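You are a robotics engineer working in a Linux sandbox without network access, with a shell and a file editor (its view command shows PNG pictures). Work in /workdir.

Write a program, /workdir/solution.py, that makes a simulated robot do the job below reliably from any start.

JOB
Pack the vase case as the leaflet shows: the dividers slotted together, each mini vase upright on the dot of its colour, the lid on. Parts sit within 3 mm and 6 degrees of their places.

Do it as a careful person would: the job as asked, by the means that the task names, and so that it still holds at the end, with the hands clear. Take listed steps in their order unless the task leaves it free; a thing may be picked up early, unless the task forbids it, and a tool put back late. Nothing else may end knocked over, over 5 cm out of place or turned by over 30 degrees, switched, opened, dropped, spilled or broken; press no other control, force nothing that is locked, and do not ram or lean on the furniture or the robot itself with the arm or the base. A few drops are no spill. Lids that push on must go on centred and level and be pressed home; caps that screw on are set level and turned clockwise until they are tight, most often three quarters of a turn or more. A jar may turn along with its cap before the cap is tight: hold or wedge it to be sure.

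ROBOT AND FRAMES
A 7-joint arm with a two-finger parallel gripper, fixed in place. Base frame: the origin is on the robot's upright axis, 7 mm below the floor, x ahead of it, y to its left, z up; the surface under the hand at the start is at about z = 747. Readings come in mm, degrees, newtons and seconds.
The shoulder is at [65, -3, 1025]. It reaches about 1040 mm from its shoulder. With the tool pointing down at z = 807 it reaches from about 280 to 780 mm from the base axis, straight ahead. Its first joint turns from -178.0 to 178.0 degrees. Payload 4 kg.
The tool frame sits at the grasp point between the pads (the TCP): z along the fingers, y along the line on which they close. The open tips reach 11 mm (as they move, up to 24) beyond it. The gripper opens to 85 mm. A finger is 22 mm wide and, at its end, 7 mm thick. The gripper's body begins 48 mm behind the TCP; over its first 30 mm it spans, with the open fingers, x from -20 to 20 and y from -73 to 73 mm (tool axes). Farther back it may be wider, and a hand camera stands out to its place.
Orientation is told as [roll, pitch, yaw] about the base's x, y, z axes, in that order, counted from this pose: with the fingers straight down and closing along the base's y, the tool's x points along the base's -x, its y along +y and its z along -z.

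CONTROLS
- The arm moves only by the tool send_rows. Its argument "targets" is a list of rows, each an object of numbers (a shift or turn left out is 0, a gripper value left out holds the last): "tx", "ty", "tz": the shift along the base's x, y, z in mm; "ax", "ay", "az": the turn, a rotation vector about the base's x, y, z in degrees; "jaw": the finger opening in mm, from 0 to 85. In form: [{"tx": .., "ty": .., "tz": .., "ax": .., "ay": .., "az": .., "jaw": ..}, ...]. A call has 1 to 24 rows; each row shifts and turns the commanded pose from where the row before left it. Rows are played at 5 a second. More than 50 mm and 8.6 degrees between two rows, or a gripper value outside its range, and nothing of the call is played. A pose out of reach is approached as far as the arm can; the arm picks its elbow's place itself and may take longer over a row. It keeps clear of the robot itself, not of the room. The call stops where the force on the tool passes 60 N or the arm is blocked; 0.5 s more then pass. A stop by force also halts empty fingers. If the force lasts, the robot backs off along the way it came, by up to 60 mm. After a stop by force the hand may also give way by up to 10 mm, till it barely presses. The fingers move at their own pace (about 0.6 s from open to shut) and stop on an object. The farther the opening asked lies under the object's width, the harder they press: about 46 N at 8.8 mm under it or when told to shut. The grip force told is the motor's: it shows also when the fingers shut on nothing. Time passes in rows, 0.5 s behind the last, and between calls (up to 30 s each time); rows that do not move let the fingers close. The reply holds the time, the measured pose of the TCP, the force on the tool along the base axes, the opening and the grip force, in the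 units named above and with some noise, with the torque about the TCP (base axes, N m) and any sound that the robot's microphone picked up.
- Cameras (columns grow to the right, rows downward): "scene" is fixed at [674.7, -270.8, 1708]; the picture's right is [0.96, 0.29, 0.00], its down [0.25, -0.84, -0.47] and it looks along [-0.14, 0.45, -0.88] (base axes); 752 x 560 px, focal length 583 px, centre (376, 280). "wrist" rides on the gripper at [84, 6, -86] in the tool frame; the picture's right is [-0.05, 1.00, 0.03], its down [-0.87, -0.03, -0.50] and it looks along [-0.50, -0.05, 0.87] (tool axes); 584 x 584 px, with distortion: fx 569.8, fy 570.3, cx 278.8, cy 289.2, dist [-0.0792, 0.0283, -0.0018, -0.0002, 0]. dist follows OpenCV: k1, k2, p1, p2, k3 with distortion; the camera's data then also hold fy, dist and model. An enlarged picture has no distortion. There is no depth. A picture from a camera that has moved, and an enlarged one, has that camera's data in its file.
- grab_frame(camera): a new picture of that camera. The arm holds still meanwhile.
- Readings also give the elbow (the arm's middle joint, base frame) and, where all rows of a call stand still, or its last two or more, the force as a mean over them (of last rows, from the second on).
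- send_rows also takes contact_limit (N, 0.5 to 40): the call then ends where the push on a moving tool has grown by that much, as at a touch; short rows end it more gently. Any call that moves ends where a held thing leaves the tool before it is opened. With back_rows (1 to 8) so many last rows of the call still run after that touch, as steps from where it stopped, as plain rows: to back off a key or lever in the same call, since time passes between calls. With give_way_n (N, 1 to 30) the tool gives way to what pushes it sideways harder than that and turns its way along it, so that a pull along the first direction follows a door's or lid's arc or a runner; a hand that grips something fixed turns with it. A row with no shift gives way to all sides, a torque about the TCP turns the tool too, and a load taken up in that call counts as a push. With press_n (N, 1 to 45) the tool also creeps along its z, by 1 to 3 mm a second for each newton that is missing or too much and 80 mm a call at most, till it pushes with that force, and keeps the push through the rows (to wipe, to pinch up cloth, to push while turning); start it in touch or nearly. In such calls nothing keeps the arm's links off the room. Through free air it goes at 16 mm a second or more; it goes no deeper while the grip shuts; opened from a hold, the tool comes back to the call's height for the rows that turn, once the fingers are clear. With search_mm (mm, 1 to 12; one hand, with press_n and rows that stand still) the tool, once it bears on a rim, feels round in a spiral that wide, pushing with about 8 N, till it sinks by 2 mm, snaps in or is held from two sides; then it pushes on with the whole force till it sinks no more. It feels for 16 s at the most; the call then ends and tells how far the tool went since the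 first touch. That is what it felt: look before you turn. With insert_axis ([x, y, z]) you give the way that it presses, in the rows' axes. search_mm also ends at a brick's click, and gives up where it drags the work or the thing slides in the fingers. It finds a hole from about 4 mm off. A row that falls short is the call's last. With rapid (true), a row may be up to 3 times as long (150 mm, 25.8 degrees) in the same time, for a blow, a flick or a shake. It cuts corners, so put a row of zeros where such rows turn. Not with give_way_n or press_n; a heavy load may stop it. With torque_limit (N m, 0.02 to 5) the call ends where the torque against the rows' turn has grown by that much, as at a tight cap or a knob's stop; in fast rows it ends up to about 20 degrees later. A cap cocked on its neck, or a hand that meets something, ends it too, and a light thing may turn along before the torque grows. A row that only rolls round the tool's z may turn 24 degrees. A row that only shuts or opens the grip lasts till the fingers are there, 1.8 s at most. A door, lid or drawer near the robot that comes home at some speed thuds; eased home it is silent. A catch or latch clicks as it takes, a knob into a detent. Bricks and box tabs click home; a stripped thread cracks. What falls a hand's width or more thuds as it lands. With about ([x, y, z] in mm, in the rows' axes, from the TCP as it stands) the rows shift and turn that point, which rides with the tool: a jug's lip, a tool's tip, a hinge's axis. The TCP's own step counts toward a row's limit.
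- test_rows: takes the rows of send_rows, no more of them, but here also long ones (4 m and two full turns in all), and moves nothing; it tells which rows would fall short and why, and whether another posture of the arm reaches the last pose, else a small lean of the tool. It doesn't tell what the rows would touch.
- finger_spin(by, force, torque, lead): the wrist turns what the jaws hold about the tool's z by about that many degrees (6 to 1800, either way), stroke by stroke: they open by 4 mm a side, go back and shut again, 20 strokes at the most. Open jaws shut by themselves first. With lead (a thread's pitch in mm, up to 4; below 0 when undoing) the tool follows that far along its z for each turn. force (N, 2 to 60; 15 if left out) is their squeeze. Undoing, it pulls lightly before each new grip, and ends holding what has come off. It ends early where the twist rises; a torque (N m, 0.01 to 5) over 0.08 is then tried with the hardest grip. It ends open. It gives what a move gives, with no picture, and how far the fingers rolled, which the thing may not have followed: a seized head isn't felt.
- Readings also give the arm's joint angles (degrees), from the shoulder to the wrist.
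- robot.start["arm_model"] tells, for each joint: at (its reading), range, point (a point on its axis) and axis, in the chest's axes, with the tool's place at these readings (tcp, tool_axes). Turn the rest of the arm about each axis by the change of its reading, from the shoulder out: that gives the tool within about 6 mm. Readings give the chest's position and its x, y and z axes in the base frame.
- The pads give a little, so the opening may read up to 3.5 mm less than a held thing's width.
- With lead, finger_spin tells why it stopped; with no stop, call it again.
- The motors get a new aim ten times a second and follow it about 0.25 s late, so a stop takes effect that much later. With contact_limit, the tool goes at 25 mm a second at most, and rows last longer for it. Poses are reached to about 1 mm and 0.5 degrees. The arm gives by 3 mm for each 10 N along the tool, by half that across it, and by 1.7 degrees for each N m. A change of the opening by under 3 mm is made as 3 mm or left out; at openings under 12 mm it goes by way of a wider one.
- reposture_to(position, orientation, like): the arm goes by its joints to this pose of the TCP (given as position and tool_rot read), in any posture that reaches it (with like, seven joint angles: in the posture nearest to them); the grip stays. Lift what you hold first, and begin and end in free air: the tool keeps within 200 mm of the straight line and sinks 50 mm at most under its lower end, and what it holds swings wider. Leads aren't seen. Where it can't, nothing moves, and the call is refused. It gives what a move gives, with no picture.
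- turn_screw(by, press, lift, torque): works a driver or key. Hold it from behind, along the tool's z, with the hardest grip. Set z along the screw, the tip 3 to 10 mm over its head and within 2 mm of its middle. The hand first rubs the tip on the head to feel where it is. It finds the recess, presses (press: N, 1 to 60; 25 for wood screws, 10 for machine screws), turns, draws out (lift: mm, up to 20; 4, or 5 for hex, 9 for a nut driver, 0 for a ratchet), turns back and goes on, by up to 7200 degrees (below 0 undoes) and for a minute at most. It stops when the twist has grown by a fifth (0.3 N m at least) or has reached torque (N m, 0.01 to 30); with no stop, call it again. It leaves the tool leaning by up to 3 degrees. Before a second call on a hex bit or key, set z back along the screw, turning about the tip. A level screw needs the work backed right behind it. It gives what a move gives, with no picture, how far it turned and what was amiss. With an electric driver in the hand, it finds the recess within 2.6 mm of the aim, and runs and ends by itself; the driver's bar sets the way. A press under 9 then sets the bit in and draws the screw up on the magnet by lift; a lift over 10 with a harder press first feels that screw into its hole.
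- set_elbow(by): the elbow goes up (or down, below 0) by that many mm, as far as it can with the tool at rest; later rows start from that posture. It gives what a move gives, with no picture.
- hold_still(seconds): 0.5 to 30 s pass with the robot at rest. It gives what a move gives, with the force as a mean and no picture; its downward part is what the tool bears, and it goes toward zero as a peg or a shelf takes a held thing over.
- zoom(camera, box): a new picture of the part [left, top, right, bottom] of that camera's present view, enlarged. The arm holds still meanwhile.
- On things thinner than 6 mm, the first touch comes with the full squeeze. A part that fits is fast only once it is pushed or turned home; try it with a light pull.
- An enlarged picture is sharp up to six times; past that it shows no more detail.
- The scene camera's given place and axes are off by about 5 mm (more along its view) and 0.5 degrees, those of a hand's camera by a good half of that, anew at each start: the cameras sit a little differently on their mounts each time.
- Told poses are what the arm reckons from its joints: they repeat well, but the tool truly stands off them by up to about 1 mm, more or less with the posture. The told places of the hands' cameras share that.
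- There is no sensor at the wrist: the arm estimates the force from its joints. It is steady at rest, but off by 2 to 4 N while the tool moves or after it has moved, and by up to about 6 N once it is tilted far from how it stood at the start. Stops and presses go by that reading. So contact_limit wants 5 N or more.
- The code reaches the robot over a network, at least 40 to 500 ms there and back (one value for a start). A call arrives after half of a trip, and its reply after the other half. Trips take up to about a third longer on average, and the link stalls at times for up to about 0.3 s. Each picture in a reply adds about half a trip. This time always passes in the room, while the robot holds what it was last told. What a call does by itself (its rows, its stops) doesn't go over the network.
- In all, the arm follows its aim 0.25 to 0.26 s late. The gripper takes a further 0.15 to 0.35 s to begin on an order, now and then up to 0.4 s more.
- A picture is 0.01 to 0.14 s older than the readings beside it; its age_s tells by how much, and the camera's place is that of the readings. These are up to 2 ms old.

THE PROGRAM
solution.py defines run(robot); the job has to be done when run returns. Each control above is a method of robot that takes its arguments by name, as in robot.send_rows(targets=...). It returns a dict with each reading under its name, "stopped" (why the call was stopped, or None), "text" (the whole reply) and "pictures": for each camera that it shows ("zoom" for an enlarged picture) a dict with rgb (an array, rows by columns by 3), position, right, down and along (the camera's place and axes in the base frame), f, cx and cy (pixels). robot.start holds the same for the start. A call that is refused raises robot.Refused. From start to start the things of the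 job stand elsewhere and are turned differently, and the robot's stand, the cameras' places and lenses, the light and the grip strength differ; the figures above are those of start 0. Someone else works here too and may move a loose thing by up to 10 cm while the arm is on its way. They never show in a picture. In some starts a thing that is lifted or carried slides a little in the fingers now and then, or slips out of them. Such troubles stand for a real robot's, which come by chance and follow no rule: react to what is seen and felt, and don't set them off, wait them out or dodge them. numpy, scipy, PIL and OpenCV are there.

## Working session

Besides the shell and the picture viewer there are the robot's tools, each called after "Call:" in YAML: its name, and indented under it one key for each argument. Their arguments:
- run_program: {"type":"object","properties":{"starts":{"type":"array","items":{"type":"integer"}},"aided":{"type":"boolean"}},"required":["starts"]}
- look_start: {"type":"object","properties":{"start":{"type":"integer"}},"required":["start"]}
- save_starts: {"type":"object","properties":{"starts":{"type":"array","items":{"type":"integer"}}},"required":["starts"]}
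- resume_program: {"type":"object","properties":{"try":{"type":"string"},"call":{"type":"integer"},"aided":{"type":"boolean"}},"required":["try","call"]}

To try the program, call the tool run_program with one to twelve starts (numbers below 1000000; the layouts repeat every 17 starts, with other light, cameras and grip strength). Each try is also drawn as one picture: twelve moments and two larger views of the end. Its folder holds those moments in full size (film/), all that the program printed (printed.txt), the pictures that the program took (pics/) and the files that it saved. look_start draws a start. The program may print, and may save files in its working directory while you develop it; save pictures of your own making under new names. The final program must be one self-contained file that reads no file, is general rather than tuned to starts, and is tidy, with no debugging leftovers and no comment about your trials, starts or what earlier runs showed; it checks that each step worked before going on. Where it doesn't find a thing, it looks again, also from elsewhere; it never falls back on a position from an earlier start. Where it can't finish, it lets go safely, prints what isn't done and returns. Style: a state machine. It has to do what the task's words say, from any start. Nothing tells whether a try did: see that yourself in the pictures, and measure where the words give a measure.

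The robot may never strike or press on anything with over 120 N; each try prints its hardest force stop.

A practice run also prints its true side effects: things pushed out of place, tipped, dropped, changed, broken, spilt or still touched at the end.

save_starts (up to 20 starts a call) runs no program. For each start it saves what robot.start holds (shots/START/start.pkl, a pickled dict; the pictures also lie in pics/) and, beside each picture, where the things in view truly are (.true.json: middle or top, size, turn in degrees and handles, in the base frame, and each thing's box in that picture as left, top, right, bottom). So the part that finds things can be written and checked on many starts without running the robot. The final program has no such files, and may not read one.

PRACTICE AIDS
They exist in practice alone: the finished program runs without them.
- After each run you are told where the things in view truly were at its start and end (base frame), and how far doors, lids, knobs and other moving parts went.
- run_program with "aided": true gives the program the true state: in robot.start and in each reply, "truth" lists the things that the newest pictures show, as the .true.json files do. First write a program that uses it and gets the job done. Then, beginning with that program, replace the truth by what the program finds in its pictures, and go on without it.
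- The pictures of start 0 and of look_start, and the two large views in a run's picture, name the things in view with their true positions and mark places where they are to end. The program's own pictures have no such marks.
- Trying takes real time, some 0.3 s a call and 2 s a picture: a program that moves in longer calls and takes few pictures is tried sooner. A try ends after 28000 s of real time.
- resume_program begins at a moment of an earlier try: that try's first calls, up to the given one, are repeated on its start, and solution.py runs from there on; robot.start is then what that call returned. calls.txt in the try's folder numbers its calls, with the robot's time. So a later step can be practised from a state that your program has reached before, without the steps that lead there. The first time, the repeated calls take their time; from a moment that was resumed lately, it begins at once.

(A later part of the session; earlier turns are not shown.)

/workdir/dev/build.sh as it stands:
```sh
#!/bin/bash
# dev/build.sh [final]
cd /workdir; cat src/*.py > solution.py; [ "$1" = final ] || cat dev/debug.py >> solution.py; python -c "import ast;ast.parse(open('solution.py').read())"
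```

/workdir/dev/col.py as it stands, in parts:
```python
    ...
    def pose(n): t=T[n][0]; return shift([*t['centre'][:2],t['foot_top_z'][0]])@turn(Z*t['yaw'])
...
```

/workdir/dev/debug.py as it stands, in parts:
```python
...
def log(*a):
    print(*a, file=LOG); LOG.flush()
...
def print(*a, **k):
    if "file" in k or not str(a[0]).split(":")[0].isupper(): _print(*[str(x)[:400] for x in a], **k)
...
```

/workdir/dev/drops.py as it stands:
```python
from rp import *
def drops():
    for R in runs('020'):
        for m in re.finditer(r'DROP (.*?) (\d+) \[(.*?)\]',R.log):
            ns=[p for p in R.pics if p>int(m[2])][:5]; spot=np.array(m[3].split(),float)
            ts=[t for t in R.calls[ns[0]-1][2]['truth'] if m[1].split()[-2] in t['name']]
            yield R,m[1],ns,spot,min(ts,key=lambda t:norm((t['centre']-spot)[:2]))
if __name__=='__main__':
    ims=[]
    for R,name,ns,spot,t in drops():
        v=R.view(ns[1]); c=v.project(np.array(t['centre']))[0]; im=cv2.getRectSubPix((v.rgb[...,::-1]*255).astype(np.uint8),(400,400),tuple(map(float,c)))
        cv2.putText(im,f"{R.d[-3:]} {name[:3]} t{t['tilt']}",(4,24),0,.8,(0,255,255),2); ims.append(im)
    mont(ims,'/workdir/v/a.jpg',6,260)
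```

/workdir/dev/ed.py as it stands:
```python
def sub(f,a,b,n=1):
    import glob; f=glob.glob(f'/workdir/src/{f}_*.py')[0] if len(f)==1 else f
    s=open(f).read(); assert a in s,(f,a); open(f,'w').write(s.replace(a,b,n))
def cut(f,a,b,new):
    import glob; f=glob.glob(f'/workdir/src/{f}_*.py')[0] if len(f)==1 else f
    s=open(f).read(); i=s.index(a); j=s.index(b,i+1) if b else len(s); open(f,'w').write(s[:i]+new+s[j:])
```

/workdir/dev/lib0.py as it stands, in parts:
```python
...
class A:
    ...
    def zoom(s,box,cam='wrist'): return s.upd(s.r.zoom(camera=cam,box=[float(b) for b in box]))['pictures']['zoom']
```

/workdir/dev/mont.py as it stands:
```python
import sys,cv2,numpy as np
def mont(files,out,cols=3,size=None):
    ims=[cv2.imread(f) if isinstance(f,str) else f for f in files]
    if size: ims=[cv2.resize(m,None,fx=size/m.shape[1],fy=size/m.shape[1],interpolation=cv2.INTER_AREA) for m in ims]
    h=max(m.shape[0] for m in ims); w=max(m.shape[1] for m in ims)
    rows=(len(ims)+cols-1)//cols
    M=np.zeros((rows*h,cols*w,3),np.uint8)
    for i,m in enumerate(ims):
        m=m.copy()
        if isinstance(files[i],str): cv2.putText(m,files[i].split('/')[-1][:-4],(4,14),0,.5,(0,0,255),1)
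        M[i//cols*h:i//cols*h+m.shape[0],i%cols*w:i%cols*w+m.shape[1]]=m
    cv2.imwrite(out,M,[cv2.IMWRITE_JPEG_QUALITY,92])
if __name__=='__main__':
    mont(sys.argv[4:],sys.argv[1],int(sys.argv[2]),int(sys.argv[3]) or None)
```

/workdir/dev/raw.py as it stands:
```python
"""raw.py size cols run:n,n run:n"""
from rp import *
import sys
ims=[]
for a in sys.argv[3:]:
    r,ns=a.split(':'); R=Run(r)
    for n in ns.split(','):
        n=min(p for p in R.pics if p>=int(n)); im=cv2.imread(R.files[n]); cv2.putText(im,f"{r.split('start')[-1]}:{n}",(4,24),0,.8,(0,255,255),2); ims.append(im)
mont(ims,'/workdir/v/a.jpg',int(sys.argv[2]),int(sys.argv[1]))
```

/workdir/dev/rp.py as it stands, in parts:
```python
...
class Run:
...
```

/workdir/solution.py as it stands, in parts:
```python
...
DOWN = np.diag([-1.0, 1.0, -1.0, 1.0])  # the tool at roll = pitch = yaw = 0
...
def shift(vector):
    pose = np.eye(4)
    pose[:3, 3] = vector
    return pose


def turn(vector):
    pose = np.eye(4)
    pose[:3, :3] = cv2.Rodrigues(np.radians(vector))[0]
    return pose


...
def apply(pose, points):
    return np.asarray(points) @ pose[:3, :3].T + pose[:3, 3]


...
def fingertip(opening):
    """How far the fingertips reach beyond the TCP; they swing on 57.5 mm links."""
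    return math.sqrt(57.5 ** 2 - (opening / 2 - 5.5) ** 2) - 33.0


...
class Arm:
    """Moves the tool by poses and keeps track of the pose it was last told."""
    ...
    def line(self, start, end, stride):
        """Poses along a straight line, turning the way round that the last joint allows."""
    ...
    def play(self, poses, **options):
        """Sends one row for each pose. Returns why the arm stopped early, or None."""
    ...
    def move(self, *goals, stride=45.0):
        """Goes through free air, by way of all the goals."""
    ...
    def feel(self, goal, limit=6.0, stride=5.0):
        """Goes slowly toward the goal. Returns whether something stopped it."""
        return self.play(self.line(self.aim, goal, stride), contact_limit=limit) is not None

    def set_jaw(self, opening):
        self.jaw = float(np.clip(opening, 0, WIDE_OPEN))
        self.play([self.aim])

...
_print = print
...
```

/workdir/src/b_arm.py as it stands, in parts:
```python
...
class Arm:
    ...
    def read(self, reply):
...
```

View /workdir/v/a.jpg

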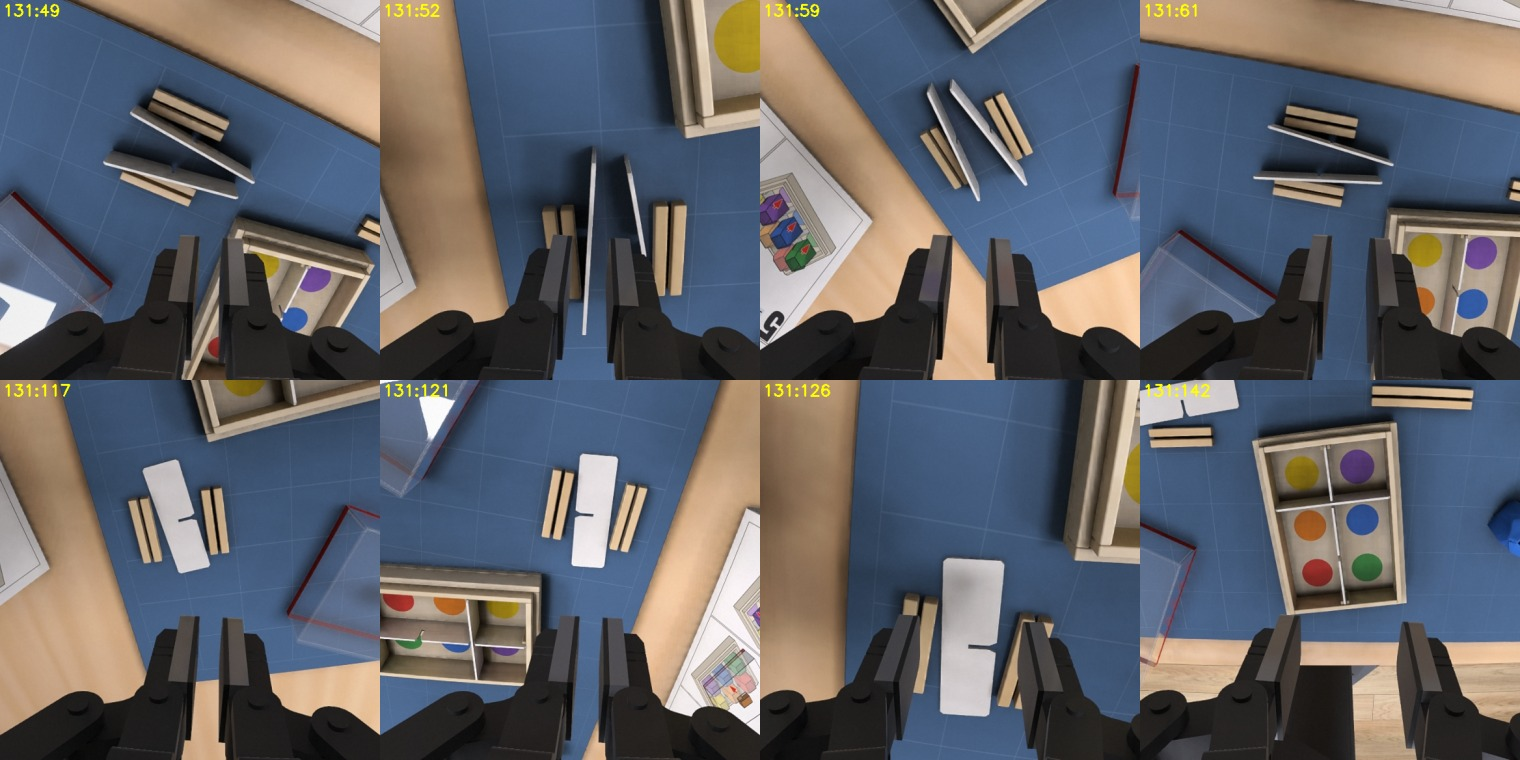

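```bash
cd /workdir/dev; cat > t22.py <<'E'
from rp import *
R=Run('022_start131')
for n in R.pics:
    if 45<n<90:
        print(n,[(t['centre'],t['yaw'],t['tilt']) for t in R.calls[n-1][2]['truth'] if 'short' in t['name']])
print(R.calls[53][2]['text'][:600])
print([ (round(r['tx']),round(r['ty']),round(r['tz']),round(r['az'])) for r in R.calls[72][1]['targets']])
print([ (round(r['tx']),round(r['ty']),round(r['tz']),round(r['az'])) for r in R.calls[66][1]['targets']])
print(R.calls[51][2]['truth'][0])
E
python t22.py; python raw.py 500 3 022_start131:52,68,74
```

```text
47 [([470.0, 549.0, 761.0], 140.0, 0), ([494.0, 563.0, 761.0], 126.0, 0)]
49 [([470.0, 549.0, 761.0], 140.0, 0), ([494.0, 563.0, 761.0], 126.0, 0)]
52 [([470.0, 549.0, 761.0], 140.0, 0), ([494.0, 563.0, 761.0], 126.0, 0)]
59 [([470.0, 549.0, 761.0], 140.0, 0), ([494.0, 563.0, 761.0], 126.0, 0)]
61 [([470.0, 549.0, 761.0], 140.0, 0), ([494.0, 563.0, 761.0], 126.0, 0)]
63 [([470.0, 549.0, 761.0], 140.0, 0), ([494.0, 563.0, 761.0], 126.0, 0)]
65 [([470.0, 549.0, 761.0], 140.0, 0), ([494.0, 563.0, 761.0], 126.0, 0)]
68 [([470.0, 549.0, 761.0], 140.0, 0), ([494.0, 563.0, 761.0], 126.0, 0)]
74 [([480.0, 561.0, 748.0], 139.0, 90), ([481.0, 395.0, 802.0], 139.0, 0)]
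76 [([480.0, 561.0, 748.0], 139.0, 90), ([505.0, 406.0, 802.0], 139.0, 0)]
79 [([480.0, 561.0, 748.0], 139.0, 90), ([505.0, 407.0, 767.0], 139.0, 0)]
85 [([480.0, 561.0, 748.0], 139.0, 90), ([506.0, 407.0, 767.0], 139.0, 0)]
87 [([480.0, 561.0, 748.0], 139.0, 90), ([506.0, 407.0, 767.0], 139.0, 0)]
89 [([480.0, 561.0, 748.0], 139.0, 90), ([506.0, 407.0, 767.0], 139.0, 0)]
t: 112.6
position: [510.2, 541.8, 793.5]
tool_rot: [0.1, -0.1, 125.6]
contact_force: [1.0, -0.6, 0.3]
torque: [0.08, 0.16, -0.03]
gripper_width: 12.9
finger_force: 0.0
joint angles: [52.5, 70.4, 10.5, 31.2, -10.3, 79.0, -101.4]
elbow: [306.2, 312.1, 1165.0]
joints allow a turn about the tool's z of: [80.0, -290.0]
chest position: [0.1, -0.0, 1024.9]
chest axes: [[1.0, 0.0, 0.0], [0.0, 1.0, 0.0], [0.0, 0.0, 1.0]]
stopped in row 15: the force on the tool changed by as much as was asked; the commanded pose now lies on the row's line, as far along as the tool got
[(0, 0, 19, 0), (0, 0, 19, 0), (0, 0, 19, 0), (0, 0, 0, 0), (-1, -24, 0, 2), (-1, -24, 0, 2), (-1, -24, 0, 2), (-1, -24, 0, 2), (-1, -24, 0, 2), (-1, -24, 0, 2), (-1, -24, 0, 2), (0, 0, 0, 0), (0, 0, -19, 0), (0, 0, -19, 0)]
[(0, 0, 0, 0), (0, 0, 0, 0), (3, 2, -7, -7), (3, 2, -7, -7), (3, 2, -7, -7), (3, 2, -7, -7), (3, 2, -7, -7), (3, 2, -7, -7), (3, 2, -7, -7), (3, 2, -7, -7), (3, 2, -7, -7), (3, 2, -7, -7), (3, 2, -7, -7), (3, 2, -7, -7), (3, 2, -7, -7), (3, 2, -7, -7), (0, 0, 0, 0), (0, 0, -14, 0)]
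{'name': 'vase case', 'centre': [489.0, 387.0, 763.0], 'size': [171.0, 121.0, 33.0], 'yaw': 49.0, 'tilt': 0, 'foot_top_z': [747.0, 779.0]}
```

View /workdir/v/a.jpg

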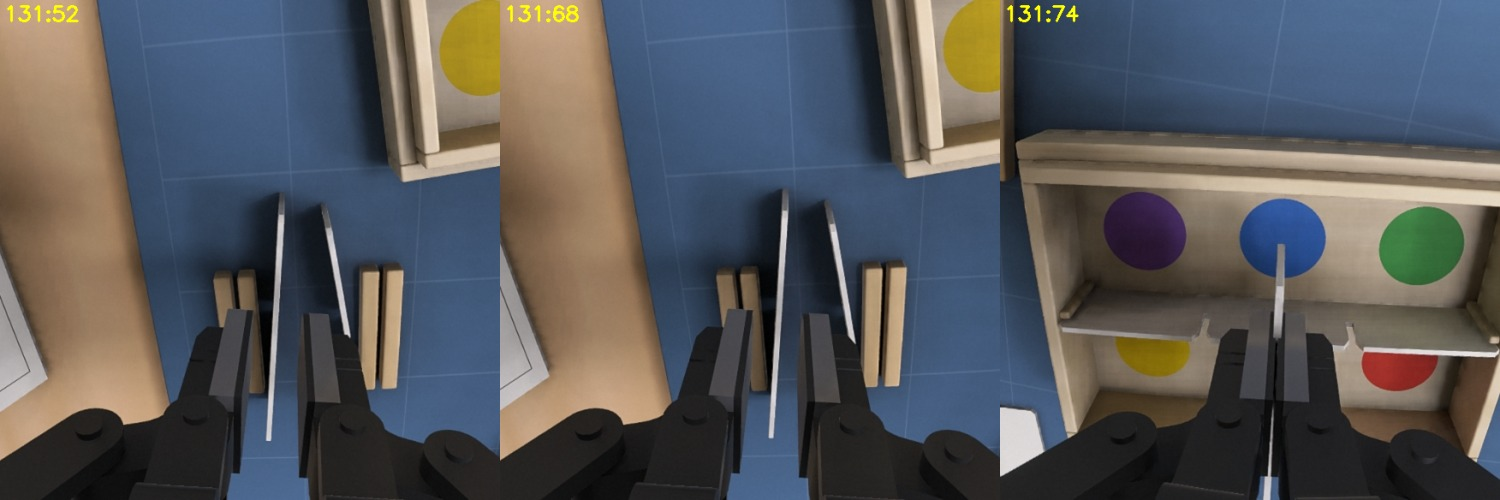

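```bash
cd /workdir; cat > dev/t23.py <<'E'
import glob,re,collections
n=0;C=collections.Counter()
for d in sorted(glob.glob('/workdir/runs/*/log.txt')):
    L=open(d).read()
    if 'DROP' in L or 'CALIBRATE' not in L or 'GRASP' not in L: continue
    n+=1; out=[]; part=''
    for l in L.split('\n'):
        m=re.match(r'[A-Z]+ (.*) cpu',l)
        if m: part=m[1]
        m=re.match(r'\s+#(\d+) send_rows n=(\d+).*stopped in row (\d+): the held thing left',l)
        if m: out.append(f"{part.split()[0]} {m[3]}/{m[2]}")
    if out: print(d.split('/')[-2],out)
print(n)
E
python dev/t23.py; cat dev/t18.py | head -30; cat dev/t21.py; cat dev/t20.py
```

```text
009_start4 ['blue 17/22']
011_start0 ['blue 10/14']
011_start2 ['second 4/4']
013_start10 ['second 1/23']
013_start12 ['long 5/8']
013_start13 ['yellow 1/1']
022_start121 ['second 1/24', 'purple 9/17']
022_start13 ['second 4/24']
022_start131 ['second 4/4']
31
from drops import *
def world_of(R,n,t):
    W=World(R.level); W.case=Case(R.k); T=[]
    for c in [R.start]+[c[2] for c in R.calls[:n]]:
        if isinstance(c,dict) and c.get('truth'): new=c['truth']; T=[u for u in T if u['name'] not in [x['name'] for x in new]]+new
    for u in T:
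        nm=tname(u)
        if 'board' in u['name']: W.board=shift([*u['centre'][:2],R.level])@turn(Z*u['yaw'])
        if not nm or u['centre']==t['centre'] or u['tilt']>3: continue
        p=W.case if nm=='case' else mkpart(R,nm); p.pose=shift(u['centre'])@turn(Z*u['yaw'])@shift(-p.shape.middle); p.missing=False
        if nm!='case': W.parts.append(p)
    return W
if __name__=='__main__':
  for R,name,ns,spot,t in drops():
    V=[R.view(n) for n in ns[1:]]; W=world_of(R,ns[0],t); t0=time.time()
    E=np.vstack([space_lines(a,b) for a,b in itertools.combinations(V,2)]); n0=len(E)
    E=E[((E[...,2]>R.level-12)&(E[...,2]<R.level+110)).all(axis=1)]; n1=len(E)
    c=sum(on_lines(v,E) for v in V); d=E[:,1]-E[:,0]
    good=(norm(E.mean(1)-t['centre'],axis=1)<t['size'][0]/2)&(abs((np.degrees(np.arctan2(d[:,1],d[:,0]))-t['yaw']+90)%180-90)<3)&(abs(norm(np.cross(E.mean(1)-t['centre'],unit(d)),axis=1)-14.5)<2)
    good&=abs((E.mean(1)-t['centre'])@(Z if t['tilt']>80 else apply(turn(Z*t['yaw']),Y)))<2.5
    print(R.d[-3:],name[:3],n0,n1,[(int((c>=k).sum()),int((good&(c>=k)).sum())) for k in (2,3,4)],round(time.time()-t0,1), norm(d[good],axis=1).max(initial=0).round())
from t18 import *
from multiprocessing import Pool
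def studies(pat):
    for R in runs(pat):
        seen=[]
        for m in re.finditer(r'#(\d+) pic \d+\n(?:      .*\n)*?      study (.*) (True|False)',R.log):
            i=R.pics.index(int(m[1])); ns=R.pics[i-3:i+1]; v=R.view(ns[-1]); near=v.on_level(v.centre+[0,-70],R.level+20)
            key='lid' if m[2]=='lid' else m[2].split()[-2]
            ts=[t for n in ns for t in R.calls[n-1][2]['truth'] if key in t['name'] and 'board' not in t['name']]
            if not ts: continue
            t=min(ts,key=lambda t:norm(t['centre']-near))
            if t['centre'] in seen or norm(t['centre']-near)>130: continue
            seen.append(t['centre']); yield R,m[2],ns,near,t
def one(i):
    R,name,ns,near,t=D[i]
    V=[R.view(n) for n in ns]; W=world_of(R,ns[-1],t); t0=time.time(); p=mkpart(R,name)
    S=sorted(p.sightings_in_space(V,W,near),key=lambda s:-s.merit); o=f"{R.d.split('start')[1]}:{ns[-1]} {name[:3]} t{t['tilt']} {time.time()-t0:.0f}s"; seen=[]
    for s in S:
        if any(max(gap(p.shape.twin_near(s.pose,q),q))<2 for q in seen) or len(seen)>1: continue
        seen.append(s.pose); o+=f" | {norm(p.shape.centre(s.pose)-t['centre']):.1f} {lean_of(s.pose):.0f} m{s.merit} s{s.support:.2f} e{s.error:.2f}"+(' TAKEN' if W.taken(p,s.pose) else '')
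    return o
if __name__=='__main__':
    D=list(studies(sys.argv[1]))
    with Pool(2) as P: print('\n'.join(P.map(one,range(len(D)))))
"""flat dividers anywhere: simulate plan chains"""
from t13 import *
from multiprocessing import Pool
def trial(a):
    n,seed=a; rng=np.random.default_rng(seed); P,ok=setup(n); W=P.world; pl=P.planner; k=rng.integers(0,3)
    for p in W.parts[:k]: p.pose=W.seat_of(p); p.packed=True
    v=W.parts[k]
    if v.pose is None or W.parts[-1].missing: return ''
    for _ in range(100):
        s=rng.random(); q=v.shape.resting(turn(Z*(heading(v.pose[:,0])+rng.normal(0,40)))@turn(X*rng.choice([-90,90])),(place_of(v.pose)*s+(1-s)*place_of(W.case.pose)+rng.normal(0,20,3))*[1,1,0]+Z*W.level)
        if W.clearance(apply(q,v.shape.skin)+Z*3,v)>2: break
    W.put(v,q); out=f"{n} {v.name[:3]} c{W.clearance(apply(q,v.shape.skin)+Z*15,v):.0f}:"
    for i in range(5):
        t=time.time()
        try: plan=pl.choose(v)
        except Trouble: return out+f' FAIL {time.time()-t:.0f}s'
        out+=f" w{plan.grasp.width:.0f}b{plan.grasp.bank}>{lean_of(plan.goal):.0f}({time.time()-t:.0f}s)"
        if plan.final: return out+str(P.arm.posture(plan.grasp.at(v.pose))[3:].round())
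        W.put(v,shift([*rng.normal(0,1.5,2),0])@plan.goal@turn(rng.normal(0,1,3)))
    return out+' LOOP'
if __name__=='__main__':
    with Pool(os.cpu_count()) as p: print('\n'.join(p.map(trial,[(n,n+100*s) for n in range(17) for s in range(1)])))
```

```bash
cd /workdir; cat > dev/x3.py <<'E'

def run(robot):
    arm=Arm(robot)
    def truth():
        r=robot.grab_frame(camera="scene"); return [t for t in r['truth'] if 'divider' in t['name'] and t['tilt']>30][0]
    def rd(tag): _print(tag,f"z{arm.pose[2,3]-fingertip(arm.opening)-G:.1f} w{arm.opening} q{arm.squeeze} F{arm.force[2]}",end=' | ')
    t=truth(); G=t['foot_top_z'][0]; c=np.array(t['centre']); yaw=t['yaw']
    def tool(p,yaw,w): return shift([p[0],p[1],G+fingertip(w)])@turn(Z*yaw)@DOWN
    arm.jaw=0; T=tool(c,yaw,0); arm.move(shift(Z*40)@T); arm.feel(shift(-Z*3)@T,stride=3); rd('touch')
    u=apply(turn(Z*yaw),X); arm.play(arm.line(arm.aim,shift(u*85)@arm.aim,4),press_n=6); rd('drag'); arm.aim=arm.pose.copy(); arm.move(shift(Z*60)@arm.aim)
    t=truth(); _print(c,t['centre'],t['yaw'])
    for k,(press,thr) in enumerate([(0,3),(0,6),(1,6),(-0.5,3),(0,10)]):
        t=truth(); c=np.array(t['centre']); yaw=t['yaw']; W=28.9; T=tool(c+apply(turn(Z*yaw),X)*[12,38][k%2],yaw,W)
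        arm.jaw=W+7; arm.move(shift(Z*30)@T); arm.feel(shift(-Z*4)@T,stride=1.5); rd('touch')
        z=arm.pose[2,3]-fingertip(arm.opening)+fingertip(W)-press; arm.play([shift(Z*(z-arm.aim[2,3]))@arm.aim]); rd('set')
        o=[]
        for w in np.arange(W+2.2,W-4,-.3):
            arm.set_jaw(w+5); arm.set_jaw(w); o.append(f"{w-W:.1f}:{arm.opening}/{arm.squeeze}")
            if arm.squeeze>thr: break
        _print(' '.join(o[-4:]),end=' | '); rd('shut'); arm.play(arm.line(arm.aim,shift(Z*30)@arm.aim,5)); rd('lift')
        A=arm.aim; arm.play(arm.line(A,shift(Z*50)@A,25)+arm.line(shift(Z*50)@A,A,25)); t=truth(); _print(t['centre'][2]-G,t['tilt'])
        arm.feel(T,stride=2); arm.set_jaw(W+7); arm.move(shift(Z*60)@arm.aim)
E
dev/build.sh; cat dev/x3.py >> solution.py
```

```text
(no output)
```

Call:
resume_program:
  try: "022_start131"
  call: 125
  aided: true

```text
start 131: the program ran to its end; ended at 652 s after 266 calls; force stops 0; side effects: none; picture: runs/023_start131/film.png
truly, at the start (base frame, mm): vase case middle [489.0, 387.0, 763.0], turned 49.0 degrees; long divider middle [615.0, 433.0, 761.0], turned 138.0 degrees; short divider middle [470.0, 549.0, 761.0], turned 140.0 degrees; short divider middle [494.0, 563.0, 761.0], turned 126.0 degrees; red mini vase middle [640.0, 108.0, 774.0], turned -79.0 degrees; orange mini vase middle [880.0, 124.0, 774.0], turned 79.0 degrees; yellow mini vase middle [825.0, 155.0, 774.0], turned 31.0 degrees; green mini vase middle [702.0, 320.0, 774.0], turned 57.0 degrees; blue mini vase middle [605.0, 261.0, 774.0], turned 4.0 degrees; purple mini vase middle [732.0, 67.0, 774.0], turned -109.0 degrees; clear case lid middle [279.0, 506.0, 778.0], turned 16.0 degrees; blue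 project board middle [549.0, 345.0, 746.0], turned -48.0 degrees
truly, at the end (base frame, mm): vase case middle [489.0, 387.0, 763.0], turned 49.0 degrees; long divider middle [489.0, 388.0, 767.0], turned -131.0 degrees; short divider middle [480.0, 560.0, 748.0], turned 139.0 degrees; short divider middle [506.0, 407.0, 767.0], turned 139.0 degrees; red mini vase middle [640.0, 108.0, 774.0], turned -79.0 degrees; orange mini vase middle [880.0, 124.0, 774.0], turned 79.0 degrees; yellow mini vase middle [825.0, 155.0, 774.0], turned 31.0 degrees; green mini vase middle [702.0, 320.0, 774.0], turned 57.0 degrees; blue mini vase middle [605.0, 261.0, 774.0], turned 4.0 degrees; purple mini vase middle [732.0, 67.0, 774.0], turned -109.0 degrees; clear case lid middle [279.0, 506.0, 778.0], turned 16.0 degrees; blue project board middle [549.0, 345.0, 746.0], turned -48.0 degrees; vase case leaflet middle [769.0, 588.0, 871.0], turned -45.0 degrees
touch z1.7 w0.0 q50.0 F1.7 | drag z-0.0 w0.0 q48.1 F6.0 | [480. 561. 748.] [480.0, 560.0, 748.0] 139.0
touch z7.7 w36.0 q0.5 F1.3 | set z8.6 w36.0 q0.1 F0.7 | -2.9:25.8/0.0 -3.2:25.8/0.0 -3.5:24.8/0.0 -3.8:24.8/0.1 | shut z7.7 w24.8 q0.1 F0.7 | lift z37.7 w24.8 q0.1 F-0.3 | 1.0 90
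touch z7.5 w36.0 q0.2 F2.4 | set z7.5 w36.0 q0.3 F1.5 | -2.9:25.8/0.1 -3.2:25.8/0.0 -3.5:25.8/0.1 -3.8:24.8/0.1 | shut z7.6 w24.8 q0.1 F0.8 | lift z36.7 w24.8 q0.1 F0.2 | 1.0 90
touch z7.7 w36.0 q0.1 F1.7 | set z7.7 w36.0 q0.1 F1.1 | -2.9:26.5/0.0 -3.2:25.2/0.1 -3.5:25.2/0.1 -3.8:25.2/0.1 | shut z7.4 w25.2 q0.1 F-1.0 | lift z35.9 w25.2 q0.0 F-0.4 | 1.0 90
touch z7.8 w36.0 q0.3 F0.3 | set z8.7 w36.0 q0.0 F-0.2 | -2.9:26.5/0.0 -3.2:25.2/0.1 -3.5:25.2/0.1 -3.8:25.2/0.0 | shut z7.9 w25.2 q0.0 F0.5 | lift z38.4 w25.2 q0.1 F-0.4 | 1.0 90
touch z7.8 w36.4 q0.0 F0.6 | set z7.8 w36.4 q0.0 F0.3 | -2.9:26.5/0.0 -3.2:25.2/0.0 -3.5:25.2/0.0 -3.8:25.2/0.1 | shut z7.4 w25.2 q0.1 F1.0 | lift z37.3 w25.2 q0.1 F0.3 | 1.0 90
```

```bash
cd /workdir/dev; python - <<'E'
from ed import *
cut('x3.py',"    arm.jaw=0; T=tool(c,yaw,0)","    t=truth(); _print(c,",'''    u=apply(turn(Z*yaw),X); arm.jaw=0; T=tool(c-u*62,yaw+90,0); arm.move(shift(Z*50)@T); arm.feel(shift(-Z*3)@T,stride=3); rd('touch')
    arm.play(arm.line(arm.aim,shift(u*90)@arm.aim,4)); rd('push'); arm.move(shift(Z*60)@arm.aim)
''')
sub('x3.py',"[12,38][k%2]","[-12,12][k%2]")
E
cd ..; dev/build.sh; cat dev/x3.py >> solution.py
```

```text
(no output)
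```

Call:
resume_program:
  try: "022_start131"
  call: 125
  aided: true

```text
start 131: the program ran to its end; ended at 665 s after 266 calls; force stops 0; side effects: none; picture: runs/024_start131/film.png
truly, at the start (base frame, mm): vase case middle [489.0, 387.0, 763.0], turned 49.0 degrees; long divider middle [615.0, 433.0, 761.0], turned 138.0 degrees; short divider middle [470.0, 549.0, 761.0], turned 140.0 degrees; short divider middle [494.0, 563.0, 761.0], turned 126.0 degrees; red mini vase middle [640.0, 108.0, 774.0], turned -79.0 degrees; orange mini vase middle [880.0, 124.0, 774.0], turned 79.0 degrees; yellow mini vase middle [825.0, 155.0, 774.0], turned 31.0 degrees; green mini vase middle [702.0, 320.0, 774.0], turned 57.0 degrees; blue mini vase middle [605.0, 261.0, 774.0], turned 4.0 degrees; purple mini vase middle [732.0, 67.0, 774.0], turned -109.0 degrees; clear case lid middle [279.0, 506.0, 778.0], turned 16.0 degrees; blue project board middle [549.0, 345.0, 746.0], turned -48.0 degrees
truly, at the end (base frame, mm): vase case middle [489.0, 387.0, 763.0], turned 49.0 degrees; long divider middle [489.0, 388.0, 767.0], turned -131.0 degrees; short divider middle [419.0, 625.0, 748.0], turned 137.0 degrees; short divider middle [506.0, 407.0, 767.0], turned 139.0 degrees; red mini vase middle [640.0, 108.0, 774.0], turned -79.0 degrees; orange mini vase middle [880.0, 124.0, 774.0], turned 79.0 degrees; yellow mini vase middle [825.0, 155.0, 774.0], turned 31.0 degrees; green mini vase middle [702.0, 320.0, 774.0], turned 57.0 degrees; blue mini vase middle [605.0, 261.0, 774.0], turned 4.0 degrees; purple mini vase middle [732.0, 67.0, 774.0], turned -109.0 degrees; clear case lid middle [279.0, 506.0, 778.0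], turned 16.0 degrees; blue project board middle [549.0, 345.0, 746.0], turned -48.0 degrees; vase case leaflet middle [769.0, 588.0, 871.0], turned -45.0 degrees
touch z-0.1 w0.0 q48.5 F1.0 | push z-0.1 w0.0 q48.2 F0.4 | [480. 561. 748.] [416.0, 616.0, 748.0] 139.0
touch z0.3 w36.0 q0.0 F1.1 | set z0.2 w36.0 q0.5 F0.6 | -2.9:25.8/0.0 -3.2:26.5/1.9 -3.5:25.2/0.5 -3.8:25.5/0.9 | shut z1.6 w25.5 q0.9 F3.0 | lift z30.4 w25.5 q0.1 F0.1 | 1.0 90
touch z0.1 w36.4 q0.0 F0.8 | set z0.1 w36.4 q0.0 F0.2 | -2.9:25.8/0.0 -3.2:25.8/0.1 -3.5:25.8/0.0 -3.8:24.8/0.1 | shut z1.7 w24.8 q0.1 F0.0 | lift z29.4 w24.8 q0.1 F-1.6 | 1.0 90
touch z-0.1 w36.0 q0.8 F5.5 | set z-0.0 w36.0 q0.2 F4.2 | -2.9:24.5/0.3 -3.2:25.5/0.8 -3.5:25.5/0.1 -3.8:25.5/1.0 | shut z0.8 w25.5 q1.0 F1.1 | lift z28.2 w25.5 q0.2 F-1.0 | 1.0 90
touch z0.0 w35.7 q0.1 F1.2 | set z0.9 w35.7 q0.0 F0.4 | -2.9:25.8/1.5 -3.2:25.8/0.1 -3.5:25.2/0.1 -3.8:25.2/0.6 | shut z1.7 w25.2 q0.6 F2.2 | lift z30.4 w25.2 q0.0 F-0.8 | 1.0 90
touch z-0.0 w36.0 q0.1 F0.8 | set z-0.0 w36.0 q0.1 F0.1 | -2.9:25.8/0.2 -3.2:25.8/0.7 -3.5:25.5/0.8 -3.8:25.5/0.3 | shut z1.6 w25.5 q0.3 F3.3 | lift z30.0 w25.5 q0.0 F-1.1 | 1.0 90
```

```bash
cd /workdir; ls runs | awk -F_ '{print $1}' | uniq | tr '\n' ' '; for d in runs/01[4-9]*; do echo "== $d"; head -c 700 $d/printed.txt; done; sed -n 135,140p runs/024_start131/calls.txt | cut -c1-200
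```

```text
002 003 004 005 006 007 008 009 010 011 013 014 015 016 017 018 019 020 021 022 023 024 == runs/014_start13
== runs/015_start13
== runs/016_start13
== runs/017_start13
== runs/018_start8
== runs/019_start0
== runs/019_start13
135 317.9 s send_rows
136 318.8 s send_rows
137 320.1 s send_rows
138 321.3 s send_rows
139 322.4 s send_rows
140 323.7 s send_rows
```

```bash
cd /workdir; for d in runs/014_start13 runs/015_start13 runs/016_start13 runs/017_start13; do echo "== $d"; ls $d | tr '\n' ' '; grep -v "^   #" $d/log.txt | cut -c1-170 | head -12; done; tail -32 runs/016_start13/solution.py | cut -c1-220
```

```text
== runs/014_start13
calls.txt film film.png o.txt printed.txt solution.py == runs/015_start13
calls.txt film film.png o.txt pics printed.txt solution.py == runs/016_start13
calls.txt film film.png o.txt pics printed.txt solution.py == runs/017_start13
calls.txt film film.png o.txt pics printed.txt solution.py         P=shift([*t['centre'][:2],t['foot_top_z'][0]])@turn(Z*t['yaw'])
        others=[np.array(u['centre']) for u in T if u is not t and 'board' not in u['name']]
        c=[P@pinch(Z*(29*k+12),r,0,9,43*k) for r in (45,135,225,315)]
        c=[p for p in c if arm.reaches(p) and arm.reaches(shift(Z*70)@p)]
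        if not c: continue
        p=max(c,key=lambda p:min(norm((apply(p,Y*s*40)-o)[:2]) for s in(-1,1) for o in others)-.05*abs(arm.posture(p)[6]))
        arm.jaw=60; arm.move(shift(Z*70)@p); arm.move(p,stride=10)
        yield arm,43*k
        arm.set_jaw(60); arm.aim=arm.pose.copy(); arm.move(shift(Z*70)@p,stride=10)
OUT=open('o.txt','w')
class Cracked(Exception): pass
def go(robot,jaws,move=0,**k):
    r=robot.send_rows(targets=[dict(jaw=float(w),tz=move*(-1)**i) for i,w in enumerate(jaws)],**k)
    print(f"{r['gripper_width']}/{r['finger_force']:.0f}{'!' if r.get('heard') else ''}{'S' if r['stopped'] else ''}",end=' ',file=OUT,flush=True)
    if r.get('heard'): print(file=OUT); raise Cracked
    return r
def run(robot):
    todo=iter(trials())
    for arm,w in stations(robot):
        print('VASE',round(w,1),file=OUT)
        try:
            for name,f in todo:
                print(name,end=': ',file=OUT); f(robot,w); print(file=OUT,flush=True)
            return
        except Cracked: pass
def trials():
    for i in range(14):
        for name,steps in (('one1.5',[-1.5]),('one2.5',[-2.5]),('two1.5',[1.6,-1.5]),('two2.5',[.7,-2.5]),('far2.5',[4,-2.5]),('one3.5',[-3.5])):
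            def f(robot,w,steps=steps):
                for s in steps[:-1]: robot.send_rows(targets=[dict(jaw=w+s)])
                go(robot,[w+steps[-1]]); robot.send_rows(targets=[dict(jaw=60)])
            yield name,fgrep: runs/014_start13/log.txt: No such file or directory
grep: runs/015_start13/log.txt: No such file or directory
grep: runs/016_start13/log.txt: No such file or directory
grep: runs/017_start13/log.txt: No such file or directory
```

```bash
cd /workdir; sed -n 125,133p runs/024_start131/calls.txt; cat > dev/x3.py <<'E'

def run(robot):
    arm=Arm(robot); O=open('o.txt','w')
    def truth():
        r=robot.grab_frame(camera="scene"); return [t for t in r['truth'] if 'divider' in t['name'] and t['tilt']>30][0]
    def rd(tag): _print(tag,f"z{arm.pose[2,3]-fingertip(arm.opening)-G:.1f} w{arm.opening} q{arm.squeeze} F{arm.force[2]}",end='|',file=O,flush=True)
    G=746.9; W=28.9
    def tool(p,yaw,w): return shift([p[0],p[1],G+fingertip(w)])@turn(Z*yaw)@DOWN
    for press,under,pitch in [(1,1.5,0),(2,1.5,0),(3.5,1.5,0),(5,1.5,0),(1,3,0),(2,3,0),(3.5,3,0),(5,3,0),(2,4.5,0),(3.5,4.5,0),(5,4.5,0),(7,4.5,0),(3.5,3,12),(3.5,4.5,12),(5,9,0)]:
        t=truth(); c=np.array(t['centre']); yaw=t['yaw']; T=tool(c,yaw,W); _print(press,under,pitch,end=': ',file=O)
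        T=shift(Z*11*math.sin(math.radians(pitch)))@T@shift(Z*fingertip(W))@turn(Y*pitch)@shift(-Z*fingertip(W))
        arm.jaw=W+7; arm.move(shift(Z*20)@T); arm.move(T,stride=5); arm.play(arm.line(arm.aim,shift(-Z*press)@T,1)); rd('set')
        arm.set_jaw(W-under); rd('shut'); arm.play(arm.line(arm.aim,shift(Z*30)@arm.aim,5)); rd('lift')
        A=arm.aim; arm.play(arm.line(A,shift(Z*50)@A,25)+arm.line(shift(Z*50)@A,A,25)); _print(arm.opening,arm.squeeze,file=O,flush=True)
        arm.move(shift(Z)@T,stride=5); arm.set_jaw(W+7); arm.move(shift(Z*60)@arm.aim)
E
dev/build.sh; cat dev/x3.py >> solution.py
```

```text
125 293.2 s send_rows
126 293.4 s grab_frame
127 296.6 s send_rows
128 301.2 s send_rows
129 306.5 s send_rows
130 307.6 s send_rows
131 307.8 s grab_frame
132 308.1 s grab_frame
133 311.3 s send_rows
```

Call:
resume_program:
  try: "024_start131"
  call: 131
  aided: true

```text
start 131: the program crashed; ended at 477 s after 122 calls; force stops 0; side effects: none; picture: runs/025_start131/film.png
truly, at the start (base frame, mm): vase case middle [489.0, 387.0, 763.0], turned 49.0 degrees; long divider middle [615.0, 433.0, 761.0], turned 138.0 degrees; short divider middle [470.0, 549.0, 761.0], turned 140.0 degrees; short divider middle [494.0, 563.0, 761.0], turned 126.0 degrees; red mini vase middle [640.0, 108.0, 774.0], turned -79.0 degrees; orange mini vase middle [880.0, 124.0, 774.0], turned 79.0 degrees; yellow mini vase middle [825.0, 155.0, 774.0], turned 31.0 degrees; green mini vase middle [702.0, 320.0, 774.0], turned 57.0 degrees; blue mini vase middle [605.0, 261.0, 774.0], turned 4.0 degrees; purple mini vase middle [732.0, 67.0, 774.0], turned -109.0 degrees; clear case lid middle [279.0, 506.0, 778.0], turned 16.0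 degrees; blue project board middle [549.0, 345.0, 746.0], turned -48.0 degrees
truly, at the end (base frame, mm): vase case middle [489.0, 388.0, 763.0], turned 49.0 degrees; long divider middle [489.0, 388.0, 767.0], turned -131.0 degrees; short divider middle [427.0, 631.0, 748.0], turned 139.0 degrees; short divider middle [506.0, 407.0, 767.0], turned 139.0 degrees; red mini vase middle [640.0, 109.0, 774.0], turned -79.0 degrees; orange mini vase middle [881.0, 124.0, 774.0], turned 79.0 degrees; yellow mini vase middle [825.0, 155.0, 774.0], turned 31.0 degrees; green mini vase middle [702.0, 320.0, 774.0], turned 57.0 degrees; blue mini vase middle [605.0, 261.0, 774.0], turned 4.0 degrees; purple mini vase middle [732.0, 67.0, 774.0], turned -109.0 degrees; clear case lid middle [279.0, 506.0, 778.0], turned 16.0 degrees; blue project board middle [549.0, 345.0, 746.0], turned -48.0 degrees; vase case leaflet middle [769.0, 588.0, 871.0], turned -45.0 degrees
Traceback (most recent call last):
  File "solution.py", line 1950, in run
    arm.jaw=W+7; arm.move(shift(Z*20)@T); arm.move(T,stride=5); arm.play(arm.line(arm.aim,shift(-Z*press)@T,1)); rd('set')
                 ~~~~~~~~^^^^^^^^^^^^^^^
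  File "solution.py", line 306, in move
    raise Trouble(f"the arm did not arrive: {reason}")
<run_path>.Trouble: the arm did not arrive: out of reach
```

```bash
cd /workdir; cat runs/025_start131/o.txt
```

```text
1 1.5 0: set z0.2 w36.0 q0.0 F1.9|shut z1.6 w26.9 q0.6 F3.1|lift z29.3 w26.9 q0.1 F0.0|26.9 0.0
2 1.5 0: set z0.1 w36.0 q0.3 F7.3|shut z1.0 w27.5 q2.5 F9.2|lift z24.1 w27.2 q0.1 F-0.4|27.2 0.1
3.5 1.5 0: set z-0.1 w36.4 q1.1 F8.1|shut z1.3 w26.9 q7.3 F11.1|lift z13.3 w28.6 q0.0 F1.2|28.6 0.0
5 1.5 0: set z0.0 w35.7 q1.4 F9.9|shut z1.4 w26.5 q4.9 F11.4|lift z21.9 w28.9 q0.0 F-0.4|28.9 0.0
1 3 0: set z0.1 w35.7 q0.1 F5.2|shut z1.4 w26.5 q3.9 F6.7|lift z26.1 w25.5 q0.0 F0.6|25.5 0.0
2 3 0: set z0.0 w35.7 q0.8 F6.9|shut z1.5 w24.5 q5.2 F9.1|lift z13.2 w26.9 q0.0 F-1.2|26.9 0.1
3.5 3 0: set z-0.0 w36.0 q0.6 F4.8|shut z1.7 w24.1 q2.5 F8.1|lift z13.4 w26.5 q0.1 F0.0|26.5 0.1
5 3 0: set z0.1 w36.4 q0.6 F7.4|shut z1.2 w25.8 q1.9 F9.4|lift z24.0 w25.5 q0.1 F1.3|25.5 0.1
2 4.5 0: set z0.0 w35.7 q0.6 F7.2|shut z1.9 w23.5 q0.1 F2.0|lift z31.3 w23.5 q0.1 F-1.9|23.5 0.1
3.5 4.5 0: set z-0.1 w35.7 q0.5 F5.4|shut z1.7 w24.8 q2.3 F6.8|lift z25.8 w24.5 q0.1 F-1.7|24.5 0.1
5 4.5 0: set z-0.1 w36.4 q1.1 F10.3|shut z2.0 w24.1 q0.0 F1.1|lift z32.3 w24.1 q0.2 F-0.1|24.1 0.1
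7 4.5 0: set z-0.1 w36.4 q0.1 F9.5|shut z1.3 w25.5 q17.1 F14.4|lift z7.7 w24.5 q0.1 F0.5|24.5 0.1
3.5 3 12: 
```

```bash
cd /workdir; for d in runs/018_start8 runs/019_start0 runs/019_start13; do echo == $d; ls $d | tr '\n' ' '; head -c 900 $d/o.txt; grep -B7 -A1 "pitch 90 w 2[0-9]" $d/log.txt | sed 's/  */ /g' | grep '#' | cut -c1-140 | head -7; done; cat > dev/x3.py <<'E'

def run(robot):
    arm=Arm(robot); O=open('o.txt','w')
    def truth():
        r=robot.grab_frame(camera="scene"); return [t for t in r['truth'] if 'divider' in t['name'] and t['tilt']>30][0]
    def rd(tag): _print(tag,f"z{arm.pose[2,3]-fingertip(arm.opening)-G:.1f} w{arm.opening} q{arm.squeeze} F{arm.force[2]:.0f}",end='|',file=O,flush=True)
    G=746.9; W=28.9
    def tool(p,yaw,w): return shift([p[0],p[1],G+fingertip(w)])@turn(Z*yaw)@DOWN
    for press,bank,x in [(0,0,20),(0,1.5,20),(0,-1.5,20)]:
        t=truth(); c=np.array(t['centre']); yaw=t['yaw']; T=tool(c-apply(turn(Z*yaw),X)*x,yaw,W); _print(press,bank,end=': ',file=O)
        T=T@shift(Z*fingertip(W))@turn(X*bank)@shift(-Z*fingertip(W))
        arm.jaw=W+7; arm.move(shift(Z*20)@T); arm.move(T,stride=5); rd('set')
        for d in np.arange(1.2,-3,-.4):
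            arm.set_jaw(W+d+5); arm.set_jaw(W+d); rd(f'{d:.1f}')
            if bank==0 and d<.5: robot.zoom(camera='wrist',box=[180,330,440,460])
        _print(file=O); arm.set_jaw(W+7); arm.move(shift(Z*60)@arm.aim)
E
dev/build.sh; cat dev/x3.py >> solution.py
```

```text
== runs/018_start8
calls.txt film film.png o.txt pics printed.txt solution.py w 41.6
deep: 39.7/16 
deep: 39.7/16 
deep: 39.7/16 
deep: 39.7/15 
deep: 39.7/16 
deep: 39.7/15 
deep: 39.7/16 
deep: 39.7/16 
deep: 39.7/16 
deep: 39.7/15 
deep: 39.7/16 
deep: 39.7/15 
deep: 39.7/16 
deep: 39.7/16 
deep: 39.7/16 
deep: 39.7/16 
deep: 39.7/16 
deep: 39.7/16 
deep: 39.7/15 
deep: 39.7/16 
deep: 39.7/16 
deep: 39.7/16 
deep: 39.7/16 
deep: 39.7/16 
deep: 39.7/16 
deep: 39.7/16 
deep: 39.7/16 
deep: 39.7/15 
deep: 39.7/15 
deep: 39.7/15 
deep: 39.7/15 
deep: 39.7/16 
deep: 39.7/15 
deep: 39.7/16 
deep: 39.7/16 
deep: 39.7/16 
deep: 39.7/15 
deep: 39.7/16 
deep: 39.7/15 
deep: 39.7/16 
deep: 39.7/16 
deep: 39.7/16 
deep: 39.7/16 
deep: 39.7/15 
deep: 39.7/16 
deep: 39.7/15 
deep: 39.7/15 
deep: 39.7/16 
deep: 39.7/16 
deep: 39.7/16 
w 41.6
mid: 40.3/9 
mid: 40.3/8 
mid: 40.6/8 
mid: 40.6/8 
mid: 40.6/8 
mid: 40.6/8 
mid: 40.6/8 
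mid: 40.6/8 
mid: 40.6/8 
mid: 40.6/8 
mid: 4== runs/019_start0
calls.txt film film.png o.txt pics printed.txt solution.py F 37.3 0.9970845481049563
[460. 365. 756.] 100.4987562112089
{'name': 'short divider', 'centre': [444.0, 452.0, 770.0], 'size': [99.0, 2.0, 29.0], 'yaw': 117.0, 'tilt': 0, 'foot_top_z': [756.0, 785.0]}
{'name': 'short divider', 'centre': [465.0, 366.0, 757.0], 'size': [99.0, 2.0, 29.0], 'yaw': 117.0, 'tilt': 90, 'foot_top_z': [756.0, 758.0]}
{'name': 'short divider', 'centre': [465.0, 366.0, 757.0], 'size': [99.0, 2.0, 29.0], 'yaw': 117.0, 'tilt': 90, 'foot_top_z': [756.0, 758.0]}
feel True -0.7979677968243095 [ 0.3  2.1 -0.1] 0.7770133398631529
light 25.115451895043716 24.8 0.4 [ 0.5  1.2 -1.6]
None 24.8 0.1
{'name': 'short divider', 'centre': [468.0, 368.0, 757.0], 'size': [99.0, 2.0, 29.0], 'yaw': 116.0, 'tilt': 90, 'foot_top_z': [756.0, 758.0]}
None None
1.5 27.41545189504373 28.0 0.9 [2.2 2.9 2.3]
None 27.6 0.0
{'name': 'short divider', 'centre': [466.0, 367.0, 757.0], 'size': [99.0== runs/019_start13
calls.txt film film.png o.txt pics printed.txt solution.py F 72.4 1.0087463556851313
[560. 355. 758.] 85.58621384311846
{'name': 'short divider', 'centre': [280.0, 604.0, 772.0], 'size': [100.0, 2.0, 29.0], 'yaw': 140.0, 'tilt': 0, 'foot_top_z': [758.0, 787.0]}
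{'name': 'short divider', 'centre': [543.0, 334.0, 759.0], 'size': [100.0, 2.0, 29.0], 'yaw': 140.0, 'tilt': 90, 'foot_top_z': [758.0, 759.0]}
{'name': 'short divider', 'centre': [543.0, 334.0, 759.0], 'size': [100.0, 2.0, 29.0], 'yaw': 140.0, 'tilt': 90, 'foot_top_z': [758.0, 759.0]}
feel True -1.7710411856834298 [-2.1 -1.1  2.5] 0.7894679669260896
light 28.1536443148688 28.8 4.0 [-2.5 -0.6  1.9]
None 28.8 4.3
{'name': 'short divider', 'centre': [542.0, 334.0, 783.0], 'size': [100.0, 2.0, 29.0], 'yaw': 140.0, 'tilt': 90, 'foot_top_z': [782.0, 784.0]}
None None
1.5 27.753644314868808 29.1 7.6 [-1.  -0.2  1.3]
None 29.1 8.0
{'name': 'short divider', 'centre': [542.0, 333.0, 784.0], 'size':grep: runs/018_start8/log.txt: No such file or directory
grep: runs/019_start0/log.txt: No such file or directory
grep: runs/019_start13/log.txt: No such file or directory
```

Call:
resume_program:
  try: "024_start131"
  call: 131
  aided: true

```text
start 131: the program ran to its end; ended at 412 s after 90 calls; force stops 0; side effects: none; picture: runs/026_start131/film.png
truly, at the start (base frame, mm): vase case middle [489.0, 387.0, 763.0], turned 49.0 degrees; long divider middle [615.0, 433.0, 761.0], turned 138.0 degrees; short divider middle [470.0, 549.0, 761.0], turned 140.0 degrees; short divider middle [494.0, 563.0, 761.0], turned 126.0 degrees; red mini vase middle [640.0, 108.0, 774.0], turned -79.0 degrees; orange mini vase middle [880.0, 124.0, 774.0], turned 79.0 degrees; yellow mini vase middle [825.0, 155.0, 774.0], turned 31.0 degrees; green mini vase middle [702.0, 320.0, 774.0], turned 57.0 degrees; blue mini vase middle [605.0, 261.0, 774.0], turned 4.0 degrees; purple mini vase middle [732.0, 67.0, 774.0], turned -109.0 degrees; clear case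 lid middle [279.0, 506.0, 778.0], turned 16.0 degrees; blue project board middle [549.0, 345.0, 746.0], turned -48.0 degrees
truly, at the end (base frame, mm): vase case middle [489.0, 387.0, 763.0], turned 49.0 degrees; long divider middle [489.0, 388.0, 767.0], turned -131.0 degrees; short divider middle [414.0, 615.0, 748.0], turned 140.0 degrees; short divider middle [506.0, 407.0, 767.0], turned 139.0 degrees; red mini vase middle [640.0, 108.0, 774.0], turned -79.0 degrees; orange mini vase middle [880.0, 124.0, 774.0], turned 79.0 degrees; yellow mini vase middle [825.0, 155.0, 774.0], turned 31.0 degrees; green mini vase middle [702.0, 320.0, 774.0], turned 57.0 degrees; blue mini vase middle [605.0, 261.0, 774.0], turned 4.0 degrees; purple mini vase middle [732.0, 67.0, 774.0], turned -109.0 degrees; clear case lid middle [279.0, 506.0, 778.0], turned 16.0 degrees; blue project board middle [549.0, 345.0, 746.0], turned -48.0 degrees; vase case leaflet middle [769.0, 588.0, 871.0], turned -45.0 degrees
```

```bash
cd /workdir; cat runs/026_start131/o.txt; ls runs/026_start131/pics | grep png | tr '\n' ' '; cd dev; python -c "
from mont import mont
import cv2,glob
f=sorted(glob.glob('../runs/026_start131/pics/*zoom*.png')); mont([cv2.imread(f[i]) for i in (0,2,4,7)],'../v/a.jpg',2,640)"
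```

```text
0 0: set z1.2 w36.0 q0.0 F2|1.2 z1.1 w29.9 q0.7 F2|0.8 z1.0 w29.9 q0.0 F1|0.4 z1.3 w28.9 q0.3 F1|-0.0 z1.1 w29.2 q1.1 F2|-0.4 z0.9 w28.6 q0.0 F3|-0.8 z1.4 w28.6 q0.3 F4|-1.2 z1.3 w27.2 q0.3 F3|-1.6 z1.3 w27.5 q0.4 F3|-2.0 z0.9 w27.5 q0.9 F3|-2.4 z1.7 w26.5 q0.6 F2|-2.8 z1.5 w26.9 q0.6 F2|
0 1.5: set z0.6 w36.0 q0.7 F3|1.2 z0.5 w29.9 q0.3 F3|0.8 z0.5 w29.9 q0.6 F4|0.4 z0.6 w28.9 q0.3 F-1|-0.0 z0.6 w28.9 q0.1 F-1|-0.4 z0.6 w28.9 q0.1 F-1|-0.8 z0.9 w27.9 q0.1 F0|-1.2 z0.8 w27.9 q0.2 F1|-1.6 z1.2 w27.2 q0.4 F2|-2.0 z1.3 w27.2 q0.3 F2|-2.4 z1.5 w26.5 q0.1 F2|-2.8 z1.1 w26.5 q0.3 F3|
0 -1.5: set z0.4 w36.4 q0.1 F6|1.2 z0.6 w30.9 q0.5 F7|0.8 z0.6 w29.6 q0.1 F1|0.4 z0.7 w29.6 q0.1 F1|-0.0 z0.6 w28.6 q0.4 F1|-0.4 z0.6 w28.6 q0.1 F0|-0.8 z0.6 w28.6 q0.1 F0|-1.2 z1.4 w27.5 q0.6 F3|-1.6 z1.3 w27.5 q0.1 F2|-2.0 z2.1 w26.9 q0.1 F2|-2.4 z0.7 w26.9 q0.4 F0|-2.8 z1.9 w25.5 q0.0 F2|
164_scene.png 165_scene.png 174_zoom.png 177_zoom.png 181_zoom.png 184_zoom.png 187_zoom.png 190_zoom.png 193_zoom.png 196_zoom.png 200_zoom.png 203_scene.png 231_scene.png 
```

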